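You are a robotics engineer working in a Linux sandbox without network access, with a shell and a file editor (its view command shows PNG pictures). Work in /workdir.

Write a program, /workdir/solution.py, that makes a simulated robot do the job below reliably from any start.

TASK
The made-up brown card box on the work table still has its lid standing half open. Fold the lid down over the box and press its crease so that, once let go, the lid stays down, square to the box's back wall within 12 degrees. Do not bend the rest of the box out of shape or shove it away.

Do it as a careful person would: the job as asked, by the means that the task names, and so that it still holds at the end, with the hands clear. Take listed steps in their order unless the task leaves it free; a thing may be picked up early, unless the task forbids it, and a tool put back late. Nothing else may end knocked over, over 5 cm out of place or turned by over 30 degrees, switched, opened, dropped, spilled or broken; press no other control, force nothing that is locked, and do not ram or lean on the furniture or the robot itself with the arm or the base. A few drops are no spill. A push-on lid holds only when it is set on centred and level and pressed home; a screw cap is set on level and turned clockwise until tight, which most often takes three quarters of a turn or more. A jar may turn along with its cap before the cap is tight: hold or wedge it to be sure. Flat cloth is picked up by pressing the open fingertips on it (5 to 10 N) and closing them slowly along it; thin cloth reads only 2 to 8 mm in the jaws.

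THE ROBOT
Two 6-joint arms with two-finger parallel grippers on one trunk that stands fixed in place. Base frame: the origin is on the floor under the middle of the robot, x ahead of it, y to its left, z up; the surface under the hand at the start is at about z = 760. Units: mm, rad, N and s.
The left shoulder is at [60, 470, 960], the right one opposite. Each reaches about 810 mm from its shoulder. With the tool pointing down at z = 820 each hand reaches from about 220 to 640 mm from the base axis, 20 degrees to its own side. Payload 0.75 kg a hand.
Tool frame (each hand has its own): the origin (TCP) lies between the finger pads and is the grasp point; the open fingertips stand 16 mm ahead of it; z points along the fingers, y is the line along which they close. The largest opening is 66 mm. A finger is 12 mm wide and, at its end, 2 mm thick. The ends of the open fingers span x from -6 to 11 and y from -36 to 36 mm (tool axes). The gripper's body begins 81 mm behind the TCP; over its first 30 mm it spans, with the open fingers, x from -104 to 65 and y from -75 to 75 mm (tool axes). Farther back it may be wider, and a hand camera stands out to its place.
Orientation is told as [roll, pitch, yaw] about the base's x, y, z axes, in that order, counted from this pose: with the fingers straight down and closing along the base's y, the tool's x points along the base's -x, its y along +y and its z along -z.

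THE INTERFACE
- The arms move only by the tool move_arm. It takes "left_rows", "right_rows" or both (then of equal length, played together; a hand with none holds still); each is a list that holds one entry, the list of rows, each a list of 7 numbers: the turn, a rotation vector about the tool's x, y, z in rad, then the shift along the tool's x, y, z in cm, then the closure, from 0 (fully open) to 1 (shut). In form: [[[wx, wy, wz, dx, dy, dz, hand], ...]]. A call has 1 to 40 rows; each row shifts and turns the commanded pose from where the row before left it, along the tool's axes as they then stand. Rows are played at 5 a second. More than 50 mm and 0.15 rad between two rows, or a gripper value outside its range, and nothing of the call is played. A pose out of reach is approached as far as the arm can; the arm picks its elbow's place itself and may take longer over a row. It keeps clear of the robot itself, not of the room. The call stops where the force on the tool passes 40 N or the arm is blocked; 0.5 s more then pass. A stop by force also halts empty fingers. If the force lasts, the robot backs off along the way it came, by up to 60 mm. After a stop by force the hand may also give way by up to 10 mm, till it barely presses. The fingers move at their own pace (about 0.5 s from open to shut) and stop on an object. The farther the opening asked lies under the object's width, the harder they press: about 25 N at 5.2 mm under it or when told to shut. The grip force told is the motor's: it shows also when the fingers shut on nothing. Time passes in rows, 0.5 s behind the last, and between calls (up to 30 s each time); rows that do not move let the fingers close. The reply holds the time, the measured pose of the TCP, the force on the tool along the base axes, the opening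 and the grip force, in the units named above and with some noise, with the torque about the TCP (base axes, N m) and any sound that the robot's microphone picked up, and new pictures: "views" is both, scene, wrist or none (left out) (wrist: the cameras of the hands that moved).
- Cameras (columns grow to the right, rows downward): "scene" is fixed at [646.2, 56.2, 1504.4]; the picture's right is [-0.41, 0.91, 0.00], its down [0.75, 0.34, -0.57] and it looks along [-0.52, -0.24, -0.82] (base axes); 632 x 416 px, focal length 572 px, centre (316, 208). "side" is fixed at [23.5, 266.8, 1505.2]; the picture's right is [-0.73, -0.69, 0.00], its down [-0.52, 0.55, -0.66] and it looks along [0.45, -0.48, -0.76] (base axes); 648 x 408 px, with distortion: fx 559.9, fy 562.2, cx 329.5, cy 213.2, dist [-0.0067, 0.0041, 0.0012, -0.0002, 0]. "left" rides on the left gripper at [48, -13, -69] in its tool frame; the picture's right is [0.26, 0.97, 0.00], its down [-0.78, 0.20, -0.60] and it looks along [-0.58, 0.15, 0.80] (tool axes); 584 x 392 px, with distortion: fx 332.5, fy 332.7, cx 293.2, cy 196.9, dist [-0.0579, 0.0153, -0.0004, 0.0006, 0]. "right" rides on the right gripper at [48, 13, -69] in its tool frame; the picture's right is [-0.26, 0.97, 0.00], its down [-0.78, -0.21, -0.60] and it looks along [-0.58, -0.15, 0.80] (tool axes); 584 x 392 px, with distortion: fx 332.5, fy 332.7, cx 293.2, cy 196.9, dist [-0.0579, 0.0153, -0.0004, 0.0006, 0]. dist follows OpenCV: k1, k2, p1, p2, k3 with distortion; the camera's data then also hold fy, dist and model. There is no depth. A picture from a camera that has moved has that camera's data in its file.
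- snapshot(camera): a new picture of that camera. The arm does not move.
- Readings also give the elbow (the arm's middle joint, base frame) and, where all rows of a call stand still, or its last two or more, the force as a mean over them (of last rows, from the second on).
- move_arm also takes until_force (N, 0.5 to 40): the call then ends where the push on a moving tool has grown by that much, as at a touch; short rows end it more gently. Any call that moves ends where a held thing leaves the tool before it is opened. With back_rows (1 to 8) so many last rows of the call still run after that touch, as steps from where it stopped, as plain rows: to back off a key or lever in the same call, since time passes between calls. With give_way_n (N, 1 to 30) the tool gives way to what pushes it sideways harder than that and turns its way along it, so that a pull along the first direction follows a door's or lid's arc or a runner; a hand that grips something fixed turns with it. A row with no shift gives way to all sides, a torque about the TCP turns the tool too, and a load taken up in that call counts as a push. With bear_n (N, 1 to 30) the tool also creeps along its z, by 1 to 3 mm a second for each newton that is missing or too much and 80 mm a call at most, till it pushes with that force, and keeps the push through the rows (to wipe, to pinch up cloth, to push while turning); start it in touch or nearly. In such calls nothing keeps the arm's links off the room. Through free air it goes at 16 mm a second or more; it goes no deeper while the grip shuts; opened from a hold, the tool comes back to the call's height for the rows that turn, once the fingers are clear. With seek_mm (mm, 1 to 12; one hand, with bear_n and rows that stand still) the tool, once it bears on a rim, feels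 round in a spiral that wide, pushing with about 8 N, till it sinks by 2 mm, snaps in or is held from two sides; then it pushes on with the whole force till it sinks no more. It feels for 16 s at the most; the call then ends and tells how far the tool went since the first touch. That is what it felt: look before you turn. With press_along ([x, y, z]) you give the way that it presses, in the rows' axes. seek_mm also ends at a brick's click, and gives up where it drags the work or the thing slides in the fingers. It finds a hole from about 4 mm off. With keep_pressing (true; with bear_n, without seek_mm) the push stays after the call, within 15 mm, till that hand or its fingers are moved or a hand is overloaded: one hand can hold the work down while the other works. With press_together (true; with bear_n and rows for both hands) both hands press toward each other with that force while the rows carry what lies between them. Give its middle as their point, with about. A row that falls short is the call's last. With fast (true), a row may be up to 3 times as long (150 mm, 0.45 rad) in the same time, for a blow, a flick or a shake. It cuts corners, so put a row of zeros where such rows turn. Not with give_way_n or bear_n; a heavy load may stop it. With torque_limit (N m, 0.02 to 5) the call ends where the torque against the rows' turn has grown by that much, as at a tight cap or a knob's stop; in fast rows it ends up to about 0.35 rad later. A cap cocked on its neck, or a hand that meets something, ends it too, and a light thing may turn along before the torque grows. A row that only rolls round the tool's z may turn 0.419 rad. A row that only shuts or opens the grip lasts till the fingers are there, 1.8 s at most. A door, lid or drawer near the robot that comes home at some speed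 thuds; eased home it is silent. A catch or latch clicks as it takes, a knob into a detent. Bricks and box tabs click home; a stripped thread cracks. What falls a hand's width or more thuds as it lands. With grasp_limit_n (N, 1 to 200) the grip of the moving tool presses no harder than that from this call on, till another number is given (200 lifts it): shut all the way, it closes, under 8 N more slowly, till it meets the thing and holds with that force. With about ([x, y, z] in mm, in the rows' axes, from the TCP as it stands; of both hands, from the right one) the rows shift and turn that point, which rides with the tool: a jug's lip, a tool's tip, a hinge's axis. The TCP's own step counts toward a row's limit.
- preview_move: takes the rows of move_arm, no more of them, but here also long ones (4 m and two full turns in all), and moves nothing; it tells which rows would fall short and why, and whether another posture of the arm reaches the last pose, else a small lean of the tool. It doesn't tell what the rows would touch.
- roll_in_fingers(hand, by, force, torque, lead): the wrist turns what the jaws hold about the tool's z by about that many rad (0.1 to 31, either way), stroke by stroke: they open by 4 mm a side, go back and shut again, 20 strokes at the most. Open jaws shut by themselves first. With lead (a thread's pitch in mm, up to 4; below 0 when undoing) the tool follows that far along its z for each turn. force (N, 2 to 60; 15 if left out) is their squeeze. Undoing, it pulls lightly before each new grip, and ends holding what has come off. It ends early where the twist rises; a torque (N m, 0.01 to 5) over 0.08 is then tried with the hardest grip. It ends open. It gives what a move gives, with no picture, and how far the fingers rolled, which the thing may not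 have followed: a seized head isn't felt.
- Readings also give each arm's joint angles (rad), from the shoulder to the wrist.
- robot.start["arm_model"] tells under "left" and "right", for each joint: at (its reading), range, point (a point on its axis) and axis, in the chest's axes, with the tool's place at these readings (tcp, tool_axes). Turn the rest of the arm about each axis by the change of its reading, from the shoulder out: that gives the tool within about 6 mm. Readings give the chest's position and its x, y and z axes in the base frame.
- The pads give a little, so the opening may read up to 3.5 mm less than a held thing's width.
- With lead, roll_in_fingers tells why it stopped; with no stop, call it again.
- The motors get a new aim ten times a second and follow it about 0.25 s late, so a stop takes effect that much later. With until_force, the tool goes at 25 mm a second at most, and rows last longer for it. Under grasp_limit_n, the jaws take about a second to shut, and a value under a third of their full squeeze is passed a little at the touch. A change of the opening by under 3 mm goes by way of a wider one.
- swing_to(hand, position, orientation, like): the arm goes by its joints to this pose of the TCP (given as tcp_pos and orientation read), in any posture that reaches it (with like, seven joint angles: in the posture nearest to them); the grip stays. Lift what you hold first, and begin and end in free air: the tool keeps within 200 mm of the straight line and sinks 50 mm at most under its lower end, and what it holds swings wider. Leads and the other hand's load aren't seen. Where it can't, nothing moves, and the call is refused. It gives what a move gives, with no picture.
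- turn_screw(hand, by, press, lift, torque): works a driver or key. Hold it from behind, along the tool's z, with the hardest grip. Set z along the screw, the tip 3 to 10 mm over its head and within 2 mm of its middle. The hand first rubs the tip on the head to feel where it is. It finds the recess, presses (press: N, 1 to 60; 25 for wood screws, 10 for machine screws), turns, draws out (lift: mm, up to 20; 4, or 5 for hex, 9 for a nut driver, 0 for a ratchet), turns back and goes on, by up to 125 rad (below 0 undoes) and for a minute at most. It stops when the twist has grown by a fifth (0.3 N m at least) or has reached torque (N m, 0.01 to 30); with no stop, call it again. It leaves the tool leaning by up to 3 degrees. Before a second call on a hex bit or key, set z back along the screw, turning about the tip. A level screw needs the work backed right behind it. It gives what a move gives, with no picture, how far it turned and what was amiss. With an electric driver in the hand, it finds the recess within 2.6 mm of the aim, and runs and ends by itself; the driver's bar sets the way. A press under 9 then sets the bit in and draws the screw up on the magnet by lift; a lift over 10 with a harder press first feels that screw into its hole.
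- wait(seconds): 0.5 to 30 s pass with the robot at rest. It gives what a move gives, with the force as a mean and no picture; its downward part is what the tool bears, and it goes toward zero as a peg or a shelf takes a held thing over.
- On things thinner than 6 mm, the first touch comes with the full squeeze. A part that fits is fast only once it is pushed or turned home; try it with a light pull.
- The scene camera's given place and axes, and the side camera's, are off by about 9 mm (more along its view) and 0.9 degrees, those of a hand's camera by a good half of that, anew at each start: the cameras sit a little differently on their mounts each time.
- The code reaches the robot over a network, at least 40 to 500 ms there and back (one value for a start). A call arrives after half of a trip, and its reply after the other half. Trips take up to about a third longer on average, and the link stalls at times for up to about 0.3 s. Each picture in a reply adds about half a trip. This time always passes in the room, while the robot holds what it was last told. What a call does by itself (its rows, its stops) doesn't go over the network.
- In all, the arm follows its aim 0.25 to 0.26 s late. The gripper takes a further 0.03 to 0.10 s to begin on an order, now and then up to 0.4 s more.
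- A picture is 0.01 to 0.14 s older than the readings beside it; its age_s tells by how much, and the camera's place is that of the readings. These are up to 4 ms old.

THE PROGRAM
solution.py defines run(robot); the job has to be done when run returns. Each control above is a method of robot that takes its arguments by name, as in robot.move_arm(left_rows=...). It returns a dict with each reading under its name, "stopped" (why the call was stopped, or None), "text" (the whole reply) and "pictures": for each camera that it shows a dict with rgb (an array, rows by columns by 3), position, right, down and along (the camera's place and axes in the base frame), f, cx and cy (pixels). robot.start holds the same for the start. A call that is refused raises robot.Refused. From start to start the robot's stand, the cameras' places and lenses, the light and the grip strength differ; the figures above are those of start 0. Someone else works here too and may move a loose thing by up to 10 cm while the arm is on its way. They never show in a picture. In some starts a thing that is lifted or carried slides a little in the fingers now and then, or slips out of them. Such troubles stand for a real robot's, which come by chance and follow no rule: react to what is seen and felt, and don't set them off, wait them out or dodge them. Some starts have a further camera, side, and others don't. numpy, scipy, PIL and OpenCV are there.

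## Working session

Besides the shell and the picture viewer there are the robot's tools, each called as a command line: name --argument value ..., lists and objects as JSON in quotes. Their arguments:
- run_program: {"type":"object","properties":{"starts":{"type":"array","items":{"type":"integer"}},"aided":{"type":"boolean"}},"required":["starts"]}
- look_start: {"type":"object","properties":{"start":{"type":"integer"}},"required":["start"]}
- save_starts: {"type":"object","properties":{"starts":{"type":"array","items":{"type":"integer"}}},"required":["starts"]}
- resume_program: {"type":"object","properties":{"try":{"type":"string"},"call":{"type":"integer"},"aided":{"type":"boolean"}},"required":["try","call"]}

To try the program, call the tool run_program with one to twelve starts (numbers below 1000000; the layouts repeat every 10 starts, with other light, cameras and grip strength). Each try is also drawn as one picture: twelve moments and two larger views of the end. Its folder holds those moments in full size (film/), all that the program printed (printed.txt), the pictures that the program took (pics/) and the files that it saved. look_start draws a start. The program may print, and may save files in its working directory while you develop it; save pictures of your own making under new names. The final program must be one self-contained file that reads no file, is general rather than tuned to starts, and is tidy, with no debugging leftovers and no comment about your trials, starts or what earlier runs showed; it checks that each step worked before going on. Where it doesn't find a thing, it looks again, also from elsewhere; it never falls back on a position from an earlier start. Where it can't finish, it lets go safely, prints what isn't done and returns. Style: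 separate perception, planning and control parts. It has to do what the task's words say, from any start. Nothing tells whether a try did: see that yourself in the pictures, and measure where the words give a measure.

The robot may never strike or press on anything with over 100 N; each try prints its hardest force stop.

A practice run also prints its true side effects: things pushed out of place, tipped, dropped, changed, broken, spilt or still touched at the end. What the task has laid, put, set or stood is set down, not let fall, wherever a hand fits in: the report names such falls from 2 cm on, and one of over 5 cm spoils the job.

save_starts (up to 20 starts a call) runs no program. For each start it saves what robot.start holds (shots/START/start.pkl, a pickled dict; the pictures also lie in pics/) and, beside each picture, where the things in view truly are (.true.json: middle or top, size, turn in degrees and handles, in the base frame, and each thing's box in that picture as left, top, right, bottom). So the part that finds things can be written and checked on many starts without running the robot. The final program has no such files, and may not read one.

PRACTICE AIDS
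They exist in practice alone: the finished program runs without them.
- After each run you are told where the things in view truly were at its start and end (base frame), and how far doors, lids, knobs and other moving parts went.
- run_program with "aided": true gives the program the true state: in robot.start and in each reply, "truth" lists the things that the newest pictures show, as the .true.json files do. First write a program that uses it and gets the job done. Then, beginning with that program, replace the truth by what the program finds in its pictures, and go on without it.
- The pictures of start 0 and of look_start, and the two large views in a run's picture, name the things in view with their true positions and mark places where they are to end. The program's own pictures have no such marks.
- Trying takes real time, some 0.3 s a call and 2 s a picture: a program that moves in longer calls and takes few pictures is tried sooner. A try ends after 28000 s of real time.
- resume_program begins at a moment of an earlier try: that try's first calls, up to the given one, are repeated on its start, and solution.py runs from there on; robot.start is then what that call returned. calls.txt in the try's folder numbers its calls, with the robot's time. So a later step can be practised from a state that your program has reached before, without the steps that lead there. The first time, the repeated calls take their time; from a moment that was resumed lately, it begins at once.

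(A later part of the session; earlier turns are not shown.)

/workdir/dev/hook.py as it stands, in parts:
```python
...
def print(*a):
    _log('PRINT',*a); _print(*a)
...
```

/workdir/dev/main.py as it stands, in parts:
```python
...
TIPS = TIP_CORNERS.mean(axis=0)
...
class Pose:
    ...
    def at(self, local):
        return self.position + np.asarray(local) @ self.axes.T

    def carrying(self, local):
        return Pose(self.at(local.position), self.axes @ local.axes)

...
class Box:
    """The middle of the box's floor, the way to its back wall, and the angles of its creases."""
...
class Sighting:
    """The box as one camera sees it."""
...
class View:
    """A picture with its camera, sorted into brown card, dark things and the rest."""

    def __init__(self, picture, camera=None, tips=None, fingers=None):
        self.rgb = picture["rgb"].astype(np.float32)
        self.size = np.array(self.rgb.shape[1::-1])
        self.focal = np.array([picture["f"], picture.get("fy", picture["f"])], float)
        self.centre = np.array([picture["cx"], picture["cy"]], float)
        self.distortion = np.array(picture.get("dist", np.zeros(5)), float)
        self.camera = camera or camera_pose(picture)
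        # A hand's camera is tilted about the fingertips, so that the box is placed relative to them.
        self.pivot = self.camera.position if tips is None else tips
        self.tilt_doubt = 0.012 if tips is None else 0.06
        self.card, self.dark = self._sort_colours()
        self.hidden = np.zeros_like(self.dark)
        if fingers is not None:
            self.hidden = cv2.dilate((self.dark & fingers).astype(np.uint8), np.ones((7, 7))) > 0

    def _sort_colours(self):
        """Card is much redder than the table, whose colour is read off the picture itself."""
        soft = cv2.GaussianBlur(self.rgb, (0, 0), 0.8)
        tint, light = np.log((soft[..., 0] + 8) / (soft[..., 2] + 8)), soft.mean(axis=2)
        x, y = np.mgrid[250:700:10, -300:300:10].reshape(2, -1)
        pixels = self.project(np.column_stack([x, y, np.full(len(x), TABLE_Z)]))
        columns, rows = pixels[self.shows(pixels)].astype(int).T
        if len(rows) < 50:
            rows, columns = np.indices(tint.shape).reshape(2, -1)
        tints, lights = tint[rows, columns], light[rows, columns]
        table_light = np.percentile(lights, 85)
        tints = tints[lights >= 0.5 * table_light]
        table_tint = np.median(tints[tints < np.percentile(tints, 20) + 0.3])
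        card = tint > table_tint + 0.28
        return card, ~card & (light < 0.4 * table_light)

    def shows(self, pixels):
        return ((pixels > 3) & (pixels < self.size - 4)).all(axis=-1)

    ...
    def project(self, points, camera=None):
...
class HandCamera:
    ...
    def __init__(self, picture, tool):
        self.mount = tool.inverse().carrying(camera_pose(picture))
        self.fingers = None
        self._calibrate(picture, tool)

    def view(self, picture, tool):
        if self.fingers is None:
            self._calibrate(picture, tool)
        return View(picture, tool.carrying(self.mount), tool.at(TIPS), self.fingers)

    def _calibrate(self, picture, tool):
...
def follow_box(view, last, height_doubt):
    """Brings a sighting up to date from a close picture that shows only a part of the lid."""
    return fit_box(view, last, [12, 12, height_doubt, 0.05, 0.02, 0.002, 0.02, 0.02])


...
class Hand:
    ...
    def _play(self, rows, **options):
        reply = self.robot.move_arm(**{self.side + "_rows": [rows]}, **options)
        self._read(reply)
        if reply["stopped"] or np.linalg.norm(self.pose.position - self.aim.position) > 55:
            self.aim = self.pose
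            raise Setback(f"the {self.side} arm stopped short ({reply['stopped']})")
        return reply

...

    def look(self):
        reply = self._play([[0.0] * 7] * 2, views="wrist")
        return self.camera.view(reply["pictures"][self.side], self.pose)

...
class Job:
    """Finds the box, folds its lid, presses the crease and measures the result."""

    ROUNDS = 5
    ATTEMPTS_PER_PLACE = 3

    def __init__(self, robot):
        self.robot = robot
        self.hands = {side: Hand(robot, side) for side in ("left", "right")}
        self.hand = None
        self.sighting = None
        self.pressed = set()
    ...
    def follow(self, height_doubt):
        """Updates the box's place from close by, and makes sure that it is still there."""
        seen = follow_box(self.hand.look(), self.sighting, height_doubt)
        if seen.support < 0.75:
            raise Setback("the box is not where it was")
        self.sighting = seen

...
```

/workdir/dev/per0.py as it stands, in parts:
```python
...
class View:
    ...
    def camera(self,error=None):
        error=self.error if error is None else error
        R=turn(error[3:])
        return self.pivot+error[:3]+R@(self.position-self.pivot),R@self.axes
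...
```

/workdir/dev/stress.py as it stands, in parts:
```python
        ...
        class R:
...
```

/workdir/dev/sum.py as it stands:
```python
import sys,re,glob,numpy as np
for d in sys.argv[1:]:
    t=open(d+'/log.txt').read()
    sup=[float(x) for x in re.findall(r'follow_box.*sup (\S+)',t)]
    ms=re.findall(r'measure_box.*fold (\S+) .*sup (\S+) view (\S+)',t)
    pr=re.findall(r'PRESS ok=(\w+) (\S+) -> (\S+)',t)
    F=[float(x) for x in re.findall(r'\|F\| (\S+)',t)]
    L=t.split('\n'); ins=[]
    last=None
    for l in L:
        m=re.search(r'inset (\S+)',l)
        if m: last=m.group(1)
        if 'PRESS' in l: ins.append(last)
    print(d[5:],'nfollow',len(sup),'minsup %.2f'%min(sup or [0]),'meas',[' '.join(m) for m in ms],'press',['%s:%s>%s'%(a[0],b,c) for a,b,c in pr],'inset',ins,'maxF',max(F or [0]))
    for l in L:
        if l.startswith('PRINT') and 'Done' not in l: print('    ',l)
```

View /tmp/a.png

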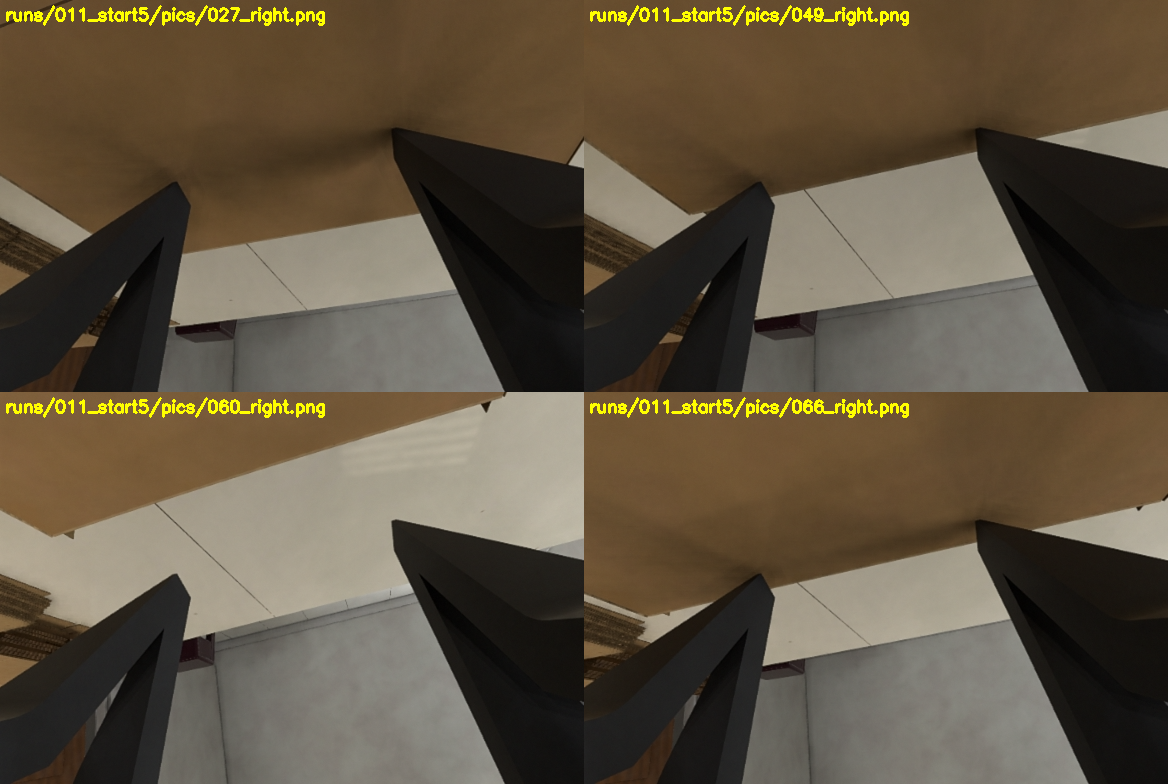

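```bash
cd /workdir; cat > dev/t5.py <<'EOF'
import sys,pickle,numpy as np,cv2
sys.path.insert(0,'dev'); import main as M
from scipy.spatial.transform import Rotation
np.set_printoptions(precision=2,suppress=True,linewidth=200)
def ref(view):
    soft = cv2.GaussianBlur(view.rgb, (0, 0), 0.8)
    tint, light = np.log((soft[..., 0] + 8) / (soft[..., 2] + 8)), soft.mean(axis=2)
    x, y = np.mgrid[250:700:10, -300:300:10].reshape(2, -1)
    pixels = view.project(np.column_stack([x, y, np.full(len(x), 760.)]))
    columns, rows = pixels[view.shows(pixels)].astype(int).T
    tints, lights = tint[rows, columns], light[rows, columns]
    tl = np.percentile(lights, 85)
    tints = tints[lights >= 0.5 * tl]
    return np.median(tints[tints < np.percentile(tints, 20) + 0.3]), tl, np.median(tint[:60,200:400])
for d in sys.argv[1:]:
    L=pickle.load(open(d+'/data.pkl','rb')); out=[]
    for e in L:
        if e['kind']!='look': continue
        r=e['reply']; s=e['side']
        v=M.View(r['pictures'][s]); out.append(ref(v))
    out=np.array(out); print(d[5:]); print('  tint',out[:,0]); print('  light',out[:,1].astype(int)); print('  lid',out[:,2])
EOF
python3 dev/t5.py runs/011_start5 runs/010_start45 runs/010_start28 runs/010_start19 runs/011_start4 runs/009_start0
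```

```text
011_start5
  tint [0.15 0.15 0.68 0.15 0.16 0.16 0.16 0.15 0.66 0.15 0.15 0.15 0.67 0.15 0.15 0.15]
  light [163 156  76 158 147 157 137 162  87 170 166 143  90 155 143 159]
  lid [0.23 0.15 0.71 0.25 0.68 0.67 0.69 0.66 0.68 0.25 0.66 0.67 0.69 0.66 0.69 0.24]
010_start45
  tint [0.35 0.36 0.36 0.37 0.37 0.37 0.37 0.37 0.36 0.34]
  light [144 140 159 162 142 144 147 148 137 153]
  lid [0.45 0.83 0.91 0.87 0.89 0.87 0.88 0.87 0.88 0.43]
010_start28
  tint [0.21 0.21 0.22 0.22 0.22 0.22 0.22 0.22 0.22 0.22 0.21 0.21 0.21 0.21]
  light [184 160 165 178 155 150 163 154 149 162 170 161 160 184]
  lid [0.28 0.7  0.77 0.74 0.75 0.75 0.74 0.74 0.74 0.74 0.74 0.74 0.73 0.28]
010_start19
  tint [0.27 0.27 0.27 0.27 0.27 0.27 0.27 0.27 0.27 0.27 0.27 0.27 0.27 0.27]
  light [156 148 147 171 165 161 163 155 153 147 171 149 157 156]
  lid [0.33 0.76 0.81 0.78 0.79 0.79 0.78 0.79 0.79 0.79 0.8  0.78 0.81 0.32]
011_start4
  tint [0.11 0.12 0.13 0.14 0.13 0.14 0.13 0.14 0.13 0.14 0.1 ]
  light [222 223 237 224 241 208 244 220 232 226 237]
  lid [0.2  0.64 0.69 0.66 0.66 0.67 0.65 0.67 0.65 0.67 0.2 ]
009_start0
  tint [0.29 0.3  0.29 0.3  0.3  0.3  0.3  0.3  0.3  0.29 0.29 0.29 0.29 0.28]
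  light [157 148 158 161 149 157 153 145 153 154 144 141 147 149]
  lid [0.38 0.76 0.85 0.83 0.83 0.84 0.82 0.82 0.82 0.83 0.82 0.82 0.84 0.37]
```

```bash
cd /workdir; python3 - <<'EOF'
s=open('dev/main.py').read()
def rep(a,b):
    global s
    assert s.count(a)==1,(s.count(a),a)
    s=s.replace(a,b)
rep("def __init__(self, picture, camera=None, tips=None, fingers=None):","def __init__(self, picture, camera=None, tips=None, fingers=None, table=None):")
rep('''        self.card, self.dark = self._sort_colours()
''','''        soft = cv2.GaussianBlur(self.rgb, (0, 0), 0.8)
        tint, light = np.log((soft[..., 0] + 8) / (soft[..., 2] + 8)), soft.mean(axis=2)
        self.table = table_tint, table_light = table or self._table_colour(tint, light)
        self.card = tint > table_tint + 0.28
        self.dark = ~self.card & (light < 0.4 * table_light)
''')
rep('''    def _sort_colours(self):
        """Card is much redder than the table, whose colour is read off the picture itself."""
        soft = cv2.GaussianBlur(self.rgb, (0, 0), 0.8)
        tint, light = np.log((soft[..., 0] + 8) / (soft[..., 2] + 8)), soft.mean(axis=2)
''','''    def _table_colour(self, tint, light):
        """The tint and the brightness of the bare table, than which card is much redder."""
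''')
rep('''        table_tint = np.median(tints[tints < np.percentile(tints, 20) + 0.3])
        card = tint > table_tint + 0.28
        return card, ~card & (light < 0.4 * table_light)
''','''        return np.median(tints[tints < np.percentile(tints, 20) + 0.3]), table_light
''')
rep('''        self.fingers = None
        self._calibrate(picture, tool)

    def view(self, picture, tool):
        if self.fingers is None:
            self._calibrate(picture, tool)
        return View(picture, tool.carrying(self.mount), tool.at(TIPS), self.fingers)
''','''        self.fingers = self.table = None
        self._calibrate(picture, tool)

    def view(self, picture, tool, close):
        """From close by the lid hides the table, whose colour is then kept from the last wide view."""
        if self.fingers is None:
            self._calibrate(picture, tool)
        view = View(picture, tool.carrying(self.mount), tool.at(TIPS), self.fingers,
                    self.table if close else None)
        self.table = view.table
        return view
''')
rep('''    def look(self):
        reply = self._play([[0.0] * 7] * 2, views="wrist")
        return self.camera.view(reply["pictures"][self.side], self.pose)''','''    def look(self, close=False):
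        reply = self._play([[0.0] * 7] * 2, views="wrist")
        return self.camera.view(reply["pictures"][self.side], self.pose, close)''')
rep("follow_box(self.hand.look(), self.sighting","follow_box(self.hand.look(close=True), self.sighting")
open('dev/main.py','w').write(s)
EOF
(cat dev/main.py dev/hook.py; echo "MODES=('blind','pushturn','prefold')"; cat dev/stress.py) > solution.py; python3 -c "import solution"
```

```text
(no output)
```

run_program --starts '[6,8,11,14]' --aided true

```text
start 6: the program ran to its end; ended at 130 s after 69 calls; force stops 0; side effects: none; picture: runs/012_start6/film.png
truly, at the start (base frame, mm): kraft box lid middle [349.0, 0.0, 885.0], turned to 39.1 degrees (shut 90.0, open 0.0); kraft box right lip tab middle [302.0, -87.0, 903.0], turned to 90.0 degrees (shut 90.0, open 0.0); kraft box right lid flap middle [338.0, -92.0, 874.0], turned to 77.0 degrees (shut 90.0, open 0.0); kraft box left lip tab middle [302.0, 87.0, 903.0], turned to 90.0 degrees (shut 90.0, open 0.0); kraft box left lid flap middle [338.0, 92.0, 874.0], turned to 77.0 degrees (shut 90.0, open 0.0); kraft box lid lip middle [293.0, 0.0, 917.0], turned to 79.4 degrees (shut 90.0, open 0.0); kraft box right side wall middle [339.0, -86.0, 801.0], turned to 90.0 degrees (shut 90.0, open 0.0); kraft box right front flap middle [324.0, -85.0, 801.0], turned to 90.0 degrees (shut 90.0, open 0.0); kraft box left front flap middle [325.0, 85.0, 801.0], turned to 90.0 degrees (shut 90.0, open 0.0); kraft box left side wall middle [339.0, 86.0, 801.0], turned to 90.0 degrees (shut 90.0, open 0.0); kraft box back wall middle [393.0, 0.0, 802.0], turned to 94.9 degrees (shut 90.0, open 0.0); kraft box front wall middle [283.0, 0.0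, 801.0], turned to 91.2 degrees (shut 90.0, open 0.0); top blank left front flap middle [505.0, -338.0, 783.0], turned to -0.0 degrees (shut 90.0, open 0.0); second blank left front flap middle [506.0, -338.0, 782.0], turned to -0.0 degrees (shut 90.0, open 0.0); third blank left front flap middle [507.0, -337.0, 781.0], turned to -0.0 degrees (shut 90.0, open 0.0); fourth blank left front flap middle [506.0, -337.0, 781.0], turned to -0.0 degrees (shut 90.0, open 0.0)
truly, at the end (base frame, mm): kraft box lid middle [333.0, 2.0, 844.0], turned to 83.3 degrees (shut 90.0, open 0.0); top blank left front flap middle [505.0, -338.0, 783.0], turned to -0.0 degrees (shut 90.0, open 0.0); third blank left front flap middle [507.0, -337.0, 781.0], turned to -0.0 degrees (shut 90.0, open 0.0); fourth blank left front flap middle [506.0, -337.0, 781.0], turned to -0.0 degrees (shut 90.0, open 0.0); sixth blank left front flap middle [506.0, -336.0, 779.0], turned to -0.0 degrees (shut 90.0, open 0.0); seventh blank left front flap middle [508.0, -335.0, 778.0], turned to -0.0 degrees (shut 90.0, open 0.0); ninth blank left front flap middle [507.0, -335.0, 777.0], turned to -0.0 degrees (shut 90.0, open 0.0); eleventh blank left front flap middle [507.0, -330.0, 775.0], turned to -0.0 degrees (shut 90.0, open 0.0); thirteenth blank left front flap middle [507.0, -330.0, 774.0], turned to -0.0 degrees (shut 90.0, open 0.0); top blank front wall middle [497.0, -464.0, 783.0], turned to -0.1 degrees (shut 90.0, open 0.0); kraft box left lid flap middle [333.0, 95.0, 829.0], turned to 77.0 degrees (shut 90.0, open 0.0); fourth blank front wall middle [498.0, -463.0, 781.0], turned to -0.1 degrees (shut 90.0, open 0.0); fifteenth blank left front flap middle [508.0, -328.0,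 772.0], turned to -0.0 degrees (shut 90.0, open 0.0); sixteenth blank left front flap middle [507.0, -328.0, 771.0], turned to -0.0 degrees (shut 90.0, open 0.0); sixth blank front wall middle [498.0, -462.0, 779.0], turned to -0.1 degrees (shut 90.0, open 0.0); nineteenth blank left front flap middle [507.0, -323.0, 769.0], turned to -0.0 degrees (shut 90.0, open 0.0)
truly, parts that move: kraft box lid turns from 90 (shut) to 0 (open) degrees: 39.1 at the start, 39.1 to 85.9 on the way, 83.3 at the end; kraft box right lip tab turns from 90 (shut) to 0 (open) degrees: 90 at the start, 90 to 90 on the way, 90 at the end; kraft box right lid flap turns from 90 (shut) to 0 (open) degrees: 77 at the start, 77 to 77 on the way, 77 at the end; kraft box left lip tab turns from 90 (shut) to 0 (open) degrees: 90 at the start, 90 to 90 on the way, 90 at the end; kraft box left lid flap turns from 90 (shut) to 0 (open) degrees: 77 at the start, 77 to 77 on the way, 77 at the end; kraft box lid lip turns from 90 (shut) to 0 (open) degrees: 79.4 at the start, 79 to 79.4 on the way, 79 at the end; kraft box right side wall turns from 90 (shut) to 0 (open) degrees: 90 at the start, 90 to 90 on the way, 90 at the end; kraft box right front flap turns from 90 (shut) to 0 (open) degrees: 90 at the start, 90 to 90 on the way, 90 at the end
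MODE blind
Done: the crease is pressed and the lid stays 6.4 degrees off square.

start 8: the program ran to its end; ended at 165 s after 83 calls; force stops 0; side effects: box was pushed out of place; picture: runs/012_start8/film.png
truly, at the start (base frame, mm): kraft box lid middle [349.0, -50.0, 885.0], turned to 39.1 degrees (shut 90.0, open 0.0); kraft box right lid flap middle [338.0, -142.0, 874.0], turned to 77.0 degrees (shut 90.0, open 0.0); kraft box left lip tab middle [302.0, 37.0, 903.0], turned to 90.0 degrees (shut 90.0, open 0.0); kraft box lid lip middle [293.0, -50.0, 917.0], turned to 79.4 degrees (shut 90.0, open 0.0); kraft box left lid flap middle [338.0, 42.0, 874.0], turned to 77.0 degrees (shut 90.0, open 0.0); kraft box right side wall middle [339.0, -136.0, 801.0], turned to 90.0 degrees (shut 90.0, open 0.0); kraft box back wall middle [393.0, -50.0, 802.0], turned to 94.9 degrees (shut 90.0, open 0.0); kraft box front wall middle [283.0, -50.0, 801.0], turned to 91.2 degrees (shut 90.0, open 0.0); top blank left front flap middle [506.0, -388.0, 783.0], turned to -0.0 degrees (shut 90.0, open 0.0); second blank left front flap middle [506.0, -388.0, 782.0], turned to -0.0 degrees (shut 90.0, open 0.0); third blank left front flap middle [507.0, -387.0, 781.0], turned to -0.0 degrees (shut 90.0, open 0.0); fourth blank left front flap middle [506.0, -387.0, 781.0], turned to -0.0 degrees (shut 90.0, open 0.0); fifth blank left front flap middle [507.0, -386.0, 780.0], turned to -0.0 degrees (shut 90.0, open 0.0); sixth blank left front flap middle [506.0, -386.0, 779.0], turned to -0.0 degrees (shut 90.0, open 0.0); eleventh blank left front flap middle [507.0, -380.0, 775.0], turned to -0.0 degrees (shut 90.0, open 0.0); kraft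 box left front flap middle [325.0, 35.0, 801.0], turned to 90.0 degrees (shut 90.0, open 0.0)
truly, at the end (base frame, mm): kraft box lid middle [391.0, -38.0, 844.0], turned to 83.7 degrees (shut 90.0, open 0.0); kraft box right lip tab middle [389.0, -137.0, 823.0], turned to 90.0 degrees (shut 90.0, open 0.0); top blank left front flap middle [506.0, -388.0, 783.0], turned to -0.0 degrees (shut 90.0, open 0.0); third blank left front flap middle [507.0, -387.0, 781.0], turned to -0.0 degrees (shut 90.0, open 0.0); fourth blank left front flap middle [506.0, -387.0, 781.0], turned to -0.0 degrees (shut 90.0, open 0.0); sixth blank left front flap middle [506.0, -386.0, 779.0], turned to -0.0 degrees (shut 90.0, open 0.0); seventh blank left front flap middle [508.0, -385.0, 778.0], turned to -0.0 degrees (shut 90.0, open 0.0); eighth blank left front flap middle [508.0, -385.0, 777.0], turned to -0.0 degrees (shut 90.0, open 0.0); ninth blank left front flap middle [507.0, -384.0, 777.0], turned to -0.0 degrees (shut 90.0, open 0.0); eleventh blank left front flap middle [507.0, -380.0, 775.0], turned to -0.0 degrees (shut 90.0, open 0.0); tenth blank left front flap middle [508.0, -384.0, 776.0], turned to -0.0 degrees (shut 90.0, open 0.0); thirteenth blank left front flap middle [507.0, -380.0, 774.0], turned to -0.0 degrees (shut 90.0, open 0.0); fourteenth blank left front flap middle [507.0, -379.0, 773.0], turned to -0.0 degrees (shut 90.0, open 0.0); fifteenth blank left front flap middle [508.0, -378.0, 772.0], turned to -0.0 degrees (shut 90.0, open 0.0); sixteenth blank left front flap middle [507.0, -377.0, 771.0], turned to -0.0 degrees (shut 90.0, open 0.0); seventeenth blank left front flap middle [508.0, -377.0, 770.0], turned to -0.0 degrees (shut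 90.0, open 0.0)
truly, parts that move: kraft box lid turns from 90 (shut) to 0 (open) degrees: 39.1 at the start, 38.8 to 85.9 on the way, 83.7 at the end; kraft box right lid flap turns from 90 (shut) to 0 (open) degrees: 77 at the start, 77 to 77 on the way, 77 at the end; kraft box left lip tab turns from 90 (shut) to 0 (open) degrees: 90 at the start, 90 to 90 on the way, 90 at the end; kraft box lid lip turns from 90 (shut) to 0 (open) degrees: 79.4 at the start, 79 to 79.4 on the way, 79 at the end; kraft box left lid flap turns from 90 (shut) to 0 (open) degrees: 77 at the start, 77 to 77 on the way, 77 at the end; kraft box right side wall turns from 90 (shut) to 0 (open) degrees: 90 at the start, 90 to 90 on the way, 90 at the end; kraft box back wall turns from 90 (shut) to 0 (open) degrees: 94.9 at the start, 94.7 to 95.8 on the way, 95.7 at the end; kraft box front wall turns from 90 (shut) to 0 (open) degrees: 91.2 at the start, 90.4 to 91.5 on the way, 90.9 at the end
MODE pushturn
Done: the crease is pressed and the lid stays 5.9 degrees off square.

start 11: the program ran to its end; ended at 147 s after 76 calls; force stops 0; side effects: none; picture: runs/012_start11/film.png
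truly, at the start (base frame, mm): kraft box lid middle [349.0, -100.0, 885.0], turned to 39.1 degrees (shut 90.0, open 0.0); kraft box left lid flap middle [338.0, -8.0, 874.0], turned to 77.0 degrees (shut 90.0, open 0.0); kraft box right lip tab middle [302.0, -187.0, 903.0], turned to 90.0 degrees (shut 90.0, open 0.0); kraft box right lid flap middle [338.0, -192.0, 874.0], turned to 77.0 degrees (shut 90.0, open 0.0); kraft box lid lip middle [293.0, -100.0, 917.0], turned to 79.4 degrees (shut 90.0, open 0.0); kraft box left side wall middle [339.0, -14.0, 801.0], turned to 90.0 degrees (shut 90.0, open 0.0); kraft box left front flap middle [324.0, -15.0, 801.0], turned to 90.0 degrees (shut 90.0, open 0.0); kraft box right side wall middle [339.0, -186.0, 801.0], turned to 90.0 degrees (shut 90.0, open 0.0); kraft box right front flap middle [324.0, -185.0, 801.0], turned to 90.0 degrees (shut 90.0, open 0.0); kraft box back wall middle [393.0, -100.0, 802.0], turned to 94.9 degrees (shut 90.0, open 0.0); kraft box front wall middle [283.0, -100.0, 801.0], turned to 91.2 degrees (shut 90.0, open 0.0); kraft box middle [339.0, -100.0, 760.0], turned -90.0 degrees; top blank left front flap middle [505.0, -438.0, 783.0], turned to -0.0 degrees (shut 90.0, open 0.0); second blank left front flap middle [506.0, -438.0, 782.0], turned to -0.0 degrees (shut 90.0, open 0.0); third blank left front flap middle [507.0, -437.0, 781.0], turned to -0.0 degrees (shut 90.0, open 0.0); fourth blank left front flap middle [506.0, -437.0, 781.0], turned to -0.0 degrees (shut 90.0, open 0.0)
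truly, at the end (base frame, mm): kraft box lid middle [334.0, -96.0, 845.0], turned to 82.6 degrees (shut 90.0, open 0.0); kraft box right lid flap middle [334.0, -188.0, 829.0], turned to 77.0 degrees (shut 90.0, open 0.0); kraft box right lip tab middle [287.0, -183.0, 825.0], turned to 90.0 degrees (shut 90.0, open 0.0); kraft box right front flap middle [329.0, -180.0, 801.0], turned to 90.0 degrees (shut 90.0, open 0.0); kraft box right side wall middle [343.0, -182.0, 801.0], turned to 90.0 degrees (shut 90.0, open 0.0); kraft box lid lip middle [272.0, -96.0, 829.0], turned to 79.0 degrees (shut 90.0, open 0.0); top blank left front flap middle [505.0, -438.0, 783.0], turned to -0.0 degrees (shut 90.0, open 0.0); third blank left front flap middle [507.0, -437.0, 781.0], turned to -0.0 degrees (shut 90.0, open 0.0); fourth blank left front flap middle [506.0, -437.0, 781.0], turned to -0.0 degrees (shut 90.0, open 0.0); fifth blank left front flap middle [507.0, -437.0, 780.0], turned to -0.0 degrees (shut 90.0, open 0.0); sixth blank left front flap middle [506.0, -436.0, 779.0], turned to -0.0 degrees (shut 90.0, open 0.0); seventh blank left front flap middle [507.0, -435.0, 778.0], turned to -0.0 degrees (shut 90.0, open 0.0); eleventh blank left front flap middle [507.0, -430.0, 775.0], turned to -0.0 degrees (shut 90.0, open 0.0); ninth blank left front flap middle [507.0, -435.0, 777.0], turned to -0.0 degrees (shut 90.0, open 0.0); twelfth blank left front flap middle [507.0, -430.0, 774.0], turned to -0.0 degrees (shut 90.0, open 0.0); thirteenth blank left front flap middle [507.0, -430.0, 774.0], turned to -0.0 degrees (shut 90.0, open 0.0)
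truly, parts that move: kraft box lid turns from 90 (shut) to 0 (open) degrees: 39.1 at the start, 39.1 to 85.2 on the way, 82.6 at the end; kraft box left lid flap turns from 90 (shut) to 0 (open) degrees: 77 at the start, 77 to 77 on the way, 77 at the end; kraft box right lip tab turns from 90 (shut) to 0 (open) degrees: 90 at the start, 90 to 90 on the way, 90 at the end; kraft box right lid flap turns from 90 (shut) to 0 (open) degrees: 77 at the start, 77 to 77 on the way, 77 at the end; kraft box lid lip turns from 90 (shut) to 0 (open) degrees: 79.4 at the start, 79 to 79.4 on the way, 79 at the end; kraft box left side wall turns from 90 (shut) to 0 (open) degrees: 90 at the start, 90 to 90 on the way, 90 at the end; kraft box left front flap turns from 90 (shut) to 0 (open) degrees: 90 at the start, 90 to 90 on the way, 90 at the end; kraft box right side wall turns from 90 (shut) to 0 (open) degrees: 90 at the start, 90 to 90 on the way, 90 at the end
MODE prefold
INJECT prefold stale by (36 66) yaw 9
Looking again: the box is not where it was.
Done: the crease is pressed and the lid stays 7.2 degrees off square.

start 14: the program ran to its end; ended at 117 s after 65 calls; force stops 0; side effects: none; picture: runs/012_start14/film.png
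truly, at the start (base frame, mm): kraft box lid middle [349.0, -100.0, 885.0], turned to 39.1 degrees (shut 90.0, open 0.0); kraft box right lip tab middle [302.0, -187.0, 903.0], turned to 90.0 degrees (shut 90.0, open 0.0); kraft box left lid flap middle [338.0, -8.0, 874.0], turned to 77.0 degrees (shut 90.0, open 0.0); kraft box right lid flap middle [338.0, -192.0, 874.0], turned to 77.0 degrees (shut 90.0, open 0.0); kraft box lid lip middle [293.0, -100.0, 917.0], turned to 79.4 degrees (shut 90.0, open 0.0); kraft box left side wall middle [339.0, -14.0, 801.0], turned to 90.0 degrees (shut 90.0, open 0.0); kraft box left front flap middle [324.0, -15.0, 801.0], turned to 90.0 degrees (shut 90.0, open 0.0); kraft box left back flap middle [376.0, -17.0, 801.0], turned to 94.0 degrees (shut 90.0, open 0.0); kraft box right side wall middle [339.0, -186.0, 801.0], turned to 90.0 degrees (shut 90.0, open 0.0); kraft box right front flap middle [324.0, -185.0, 801.0], turned to 90.0 degrees (shut 90.0, open 0.0); kraft box back wall middle [393.0, -100.0, 802.0], turned to 94.9 degrees (shut 90.0, open 0.0); kraft box front wall middle [283.0, -100.0, 801.0], turned to 91.2 degrees (shut 90.0, open 0.0); kraft box middle [339.0, -100.0, 760.0], turned -90.0 degrees; top blank left front flap middle [505.0, -438.0, 783.0], turned to -0.0 degrees (shut 90.0, open 0.0); second blank left front flap middle [506.0, -438.0, 782.0], turned to -0.0 degrees (shut 90.0, open 0.0); third blank left front flap middle [507.0, -437.0, 781.0], turned to -0.0 degrees (shut 90.0, open 0.0)
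truly, at the end (base frame, mm): kraft box lid middle [334.0, -95.0, 845.0], turned to 82.5 degrees (shut 90.0, open 0.0); kraft box right lid flap middle [334.0, -187.0, 830.0], turned to 77.0 degrees (shut 90.0, open 0.0); kraft box right lip tab middle [288.0, -183.0, 825.0], turned to 90.0 degrees (shut 90.0, open 0.0); kraft box right side wall middle [344.0, -181.0, 801.0], turned to 90.0 degrees (shut 90.0, open 0.0); top blank left front flap middle [505.0, -438.0, 783.0], turned to -0.0 degrees (shut 90.0, open 0.0); kraft box lid lip middle [272.0, -95.0, 829.0], turned to 79.0 degrees (shut 90.0, open 0.0); third blank left front flap middle [507.0, -437.0, 781.0], turned to -0.0 degrees (shut 90.0, open 0.0); fourth blank left front flap middle [506.0, -437.0, 781.0], turned to -0.0 degrees (shut 90.0, open 0.0); sixth blank left front flap middle [506.0, -436.0, 779.0], turned to -0.0 degrees (shut 90.0, open 0.0); seventh blank left front flap middle [507.0, -435.0, 778.0], turned to -0.0 degrees (shut 90.0, open 0.0); eleventh blank left front flap middle [507.0, -430.0, 775.0], turned to -0.0 degrees (shut 90.0, open 0.0); ninth blank left front flap middle [507.0, -435.0, 777.0], turned to -0.0 degrees (shut 90.0, open 0.0); twelfth blank left front flap middle [507.0, -430.0, 774.0], turned to -0.0 degrees (shut 90.0, open 0.0); thirteenth blank left front flap middle [507.0, -430.0, 774.0], turned to -0.0 degrees (shut 90.0, open 0.0); fourteenth blank left front flap middle [507.0, -429.0, 773.0], turned to -0.0 degrees (shut 90.0, open 0.0); fifteenth blank left front flap middle [508.0, -428.0, 772.0], turned to -0.0 degrees (shut 90.0, open 0.0)
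truly, parts that move: kraft box lid turns from 90 (shut) to 0 (open) degrees: 39.1 at the start, 39.1 to 85.4 on the way, 82.5 at the end; kraft box right lip tab turns from 90 (shut) to 0 (open) degrees: 90 at the start, 90 to 90 on the way, 90 at the end; kraft box left lid flap turns from 90 (shut) to 0 (open) degrees: 77 at the start, 77 to 77 on the way, 77 at the end; kraft box right lid flap turns from 90 (shut) to 0 (open) degrees: 77 at the start, 77 to 77 on the way, 77 at the end; kraft box lid lip turns from 90 (shut) to 0 (open) degrees: 79.4 at the start, 79 to 79.4 on the way, 79 at the end; kraft box left side wall turns from 90 (shut) to 0 (open) degrees: 90 at the start, 90 to 90 on the way, 90 at the end; kraft box left front flap turns from 90 (shut) to 0 (open) degrees: 90 at the start, 90 to 90 on the way, 90 at the end; kraft box left back flap turns from 90 (shut) to 0 (open) degrees: 94 at the start, 94 to 94 on the way, 94 at the end
MODE prefold
INJECT prefold stale by (32 35) yaw -7
Done: the crease is pressed and the lid stays 7.1 degrees off square.
```

```bash
cd /workdir; python3 dev/sum.py runs/012_* | cut -c1-260; cat > dev/t6.py <<'EOF'
import sys,pickle,numpy as np,cv2,glob,importlib
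sys.path.insert(0,'dev'); import main as M
from dataclasses import replace
from scipy.spatial.transform import Rotation
from multiprocessing import Pool
cv2.setNumThreads(1)
def views(d):
    L=pickle.load(open(d+'/data.pkl','rb')); table=None; v=None
    for i,e in enumerate(L):
        if e['kind']=='look':
            r=e['reply']; s=e['side']
            tool=M.Pose(np.array(r[s+'_tcp_pos'],float),Rotation.from_euler('xyz',r[s+'_orientation']).as_matrix()@M.FINGERS_DOWN)
            close=i+1<len(L) and L[i+1]['kind']=='follow_box'
            v=M.View(r['pictures'][s],tool.carrying(M.Pose(*e['mount'])),tool.at(M.TIPS),e['fingers'],table if close else None); table=v.table
        elif e['kind']=='follow_box': yield v,e
def one(d):
    rng=np.random.default_rng(abs(hash(d))%1000); out=[]
    for k,(v,e) in enumerate(views(d)):
        if k>3: break
        good=M.Box(*e['box']); pb,pt,hd=e['prior']
        for n in range(8):
            a=rng.uniform(0,2*np.pi) if n%2 else rng.choice([-1,1])*np.pi/2+rng.normal(0,.15); r=rng.uniform(15,100)
            b=M.Box(*pb); b=replace(b,x=b.x+r*np.cos(a),y=b.y+r*np.sin(a))
            s=M.follow_box(v,M.Sighting(b,pt),hd)
            err=s.box.crease-good.crease
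            out.append((k,r*np.cos(a),r*np.sin(a),s.support,s.in_view,err@good.back,err@good.side))
    return out
if __name__=='__main__':
    with Pool(4) as p: R=np.array(sum(p.map(one,sorted(glob.glob('runs/010_*'))),[]))
    np.set_printoptions(precision=2,suppress=True,linewidth=200)
    for k in range(4):
        Q=R[R[:,0]==k]; acc=Q[:,3]>=.75; bad=acc&((abs(Q[:,5])>5)|(abs(Q[:,6])>15))
        print('look',k,'n',len(Q),'accepted',acc.sum(),'wrongly',bad.sum()); print(Q[bad][:12,1:])
EOF
nproc; OMP_NUM_THREADS=1 OPENBLAS_NUM_THREADS=1 python3 dev/t6.py
```

```text
012_start11 nfollow 10 minsup 0.00 meas ['38.9 0.99 1.00', '38.8 0.97 1.00', '82.8 0.97 1.00'] press ['T:9.1>18.3', 'T:5.9>15.0', 'T:3.7>13.5'] inset ['8.4', '11.6', '10.3'] maxF 0
     PRINT MODE prefold
     PRINT INJECT prefold stale by (36 66) yaw 9
     PRINT Looking again: the box is not where it was.
012_start14 nfollow 9 minsup 0.92 meas ['39.2 0.99 0.99', '82.9 0.97 1.00'] press ['T:7.4>15.8', 'T:10.2>19.0', 'T:3.5>9.8'] inset ['7.6', '10.5', '10.1'] maxF 0
     PRINT MODE prefold
     PRINT INJECT prefold stale by (32 35) yaw -7
012_start6 nfollow 8 minsup 0.96 meas ['46.0 0.80 1.00', '83.6 0.95 0.98'] press ['T:7.5>17.2', 'T:6.4>15.2', 'T:7.5>16.9'] inset ['11.9', '10.9', '10.3'] maxF 0
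     PRINT MODE blind
012_start8 nfollow 11 minsup 0.87 meas ['38.9 0.97 1.00', '84.1 0.97 1.00'] press ['T:8.5>19.9', 'T:5.2>19.2', 'T:5.7>15.2'] inset ['7.3', '6.5', '7.0'] maxF 0
     PRINT MODE pushturn
2
look 0 n 80 accepted 36 wrongly 0
[]
look 1 n 80 accepted 16 wrongly 0
[]
look 2 n 80 accepted 16 wrongly 2
[[-1.4  68.46  0.76  0.1   0.46 60.66]
 [-2.83 65.73  0.77  0.09  0.15 62.52]]
look 3 n 80 accepted 21 wrongly 5
[[ -3.21  81.62   0.75   0.09   0.16  64.66]
 [ -0.21 -45.09   0.91   0.04   0.13 -32.59]
 [  9.18  86.9    0.8    0.08   0.43  77.73]
 [  8.99 -60.02   0.79   0.05   0.28 -35.34]
 [ 14.04  77.32   0.75   0.09  -0.5   76.62]]
```

```bash
cd /workdir; sed -i 's/        if seen.support < 0.75:/        if seen.support < 0.8:/; s/    ROUNDS = 5/    ROUNDS = 6/' dev/main.py; grep -n "support <\|ROUNDS" dev/main.py; (cat dev/main.py dev/hook.py; echo "MODES=('blindfold','blindfold','prepress')"; cat dev/stress.py) > solution.py; python3 -c "import solution"
```

```text
618:    ROUNDS = 6
631:        for _ in range(self.ROUNDS):
684:            if seen.support < 0.85:
695:        if seen.support < 0.8:
```

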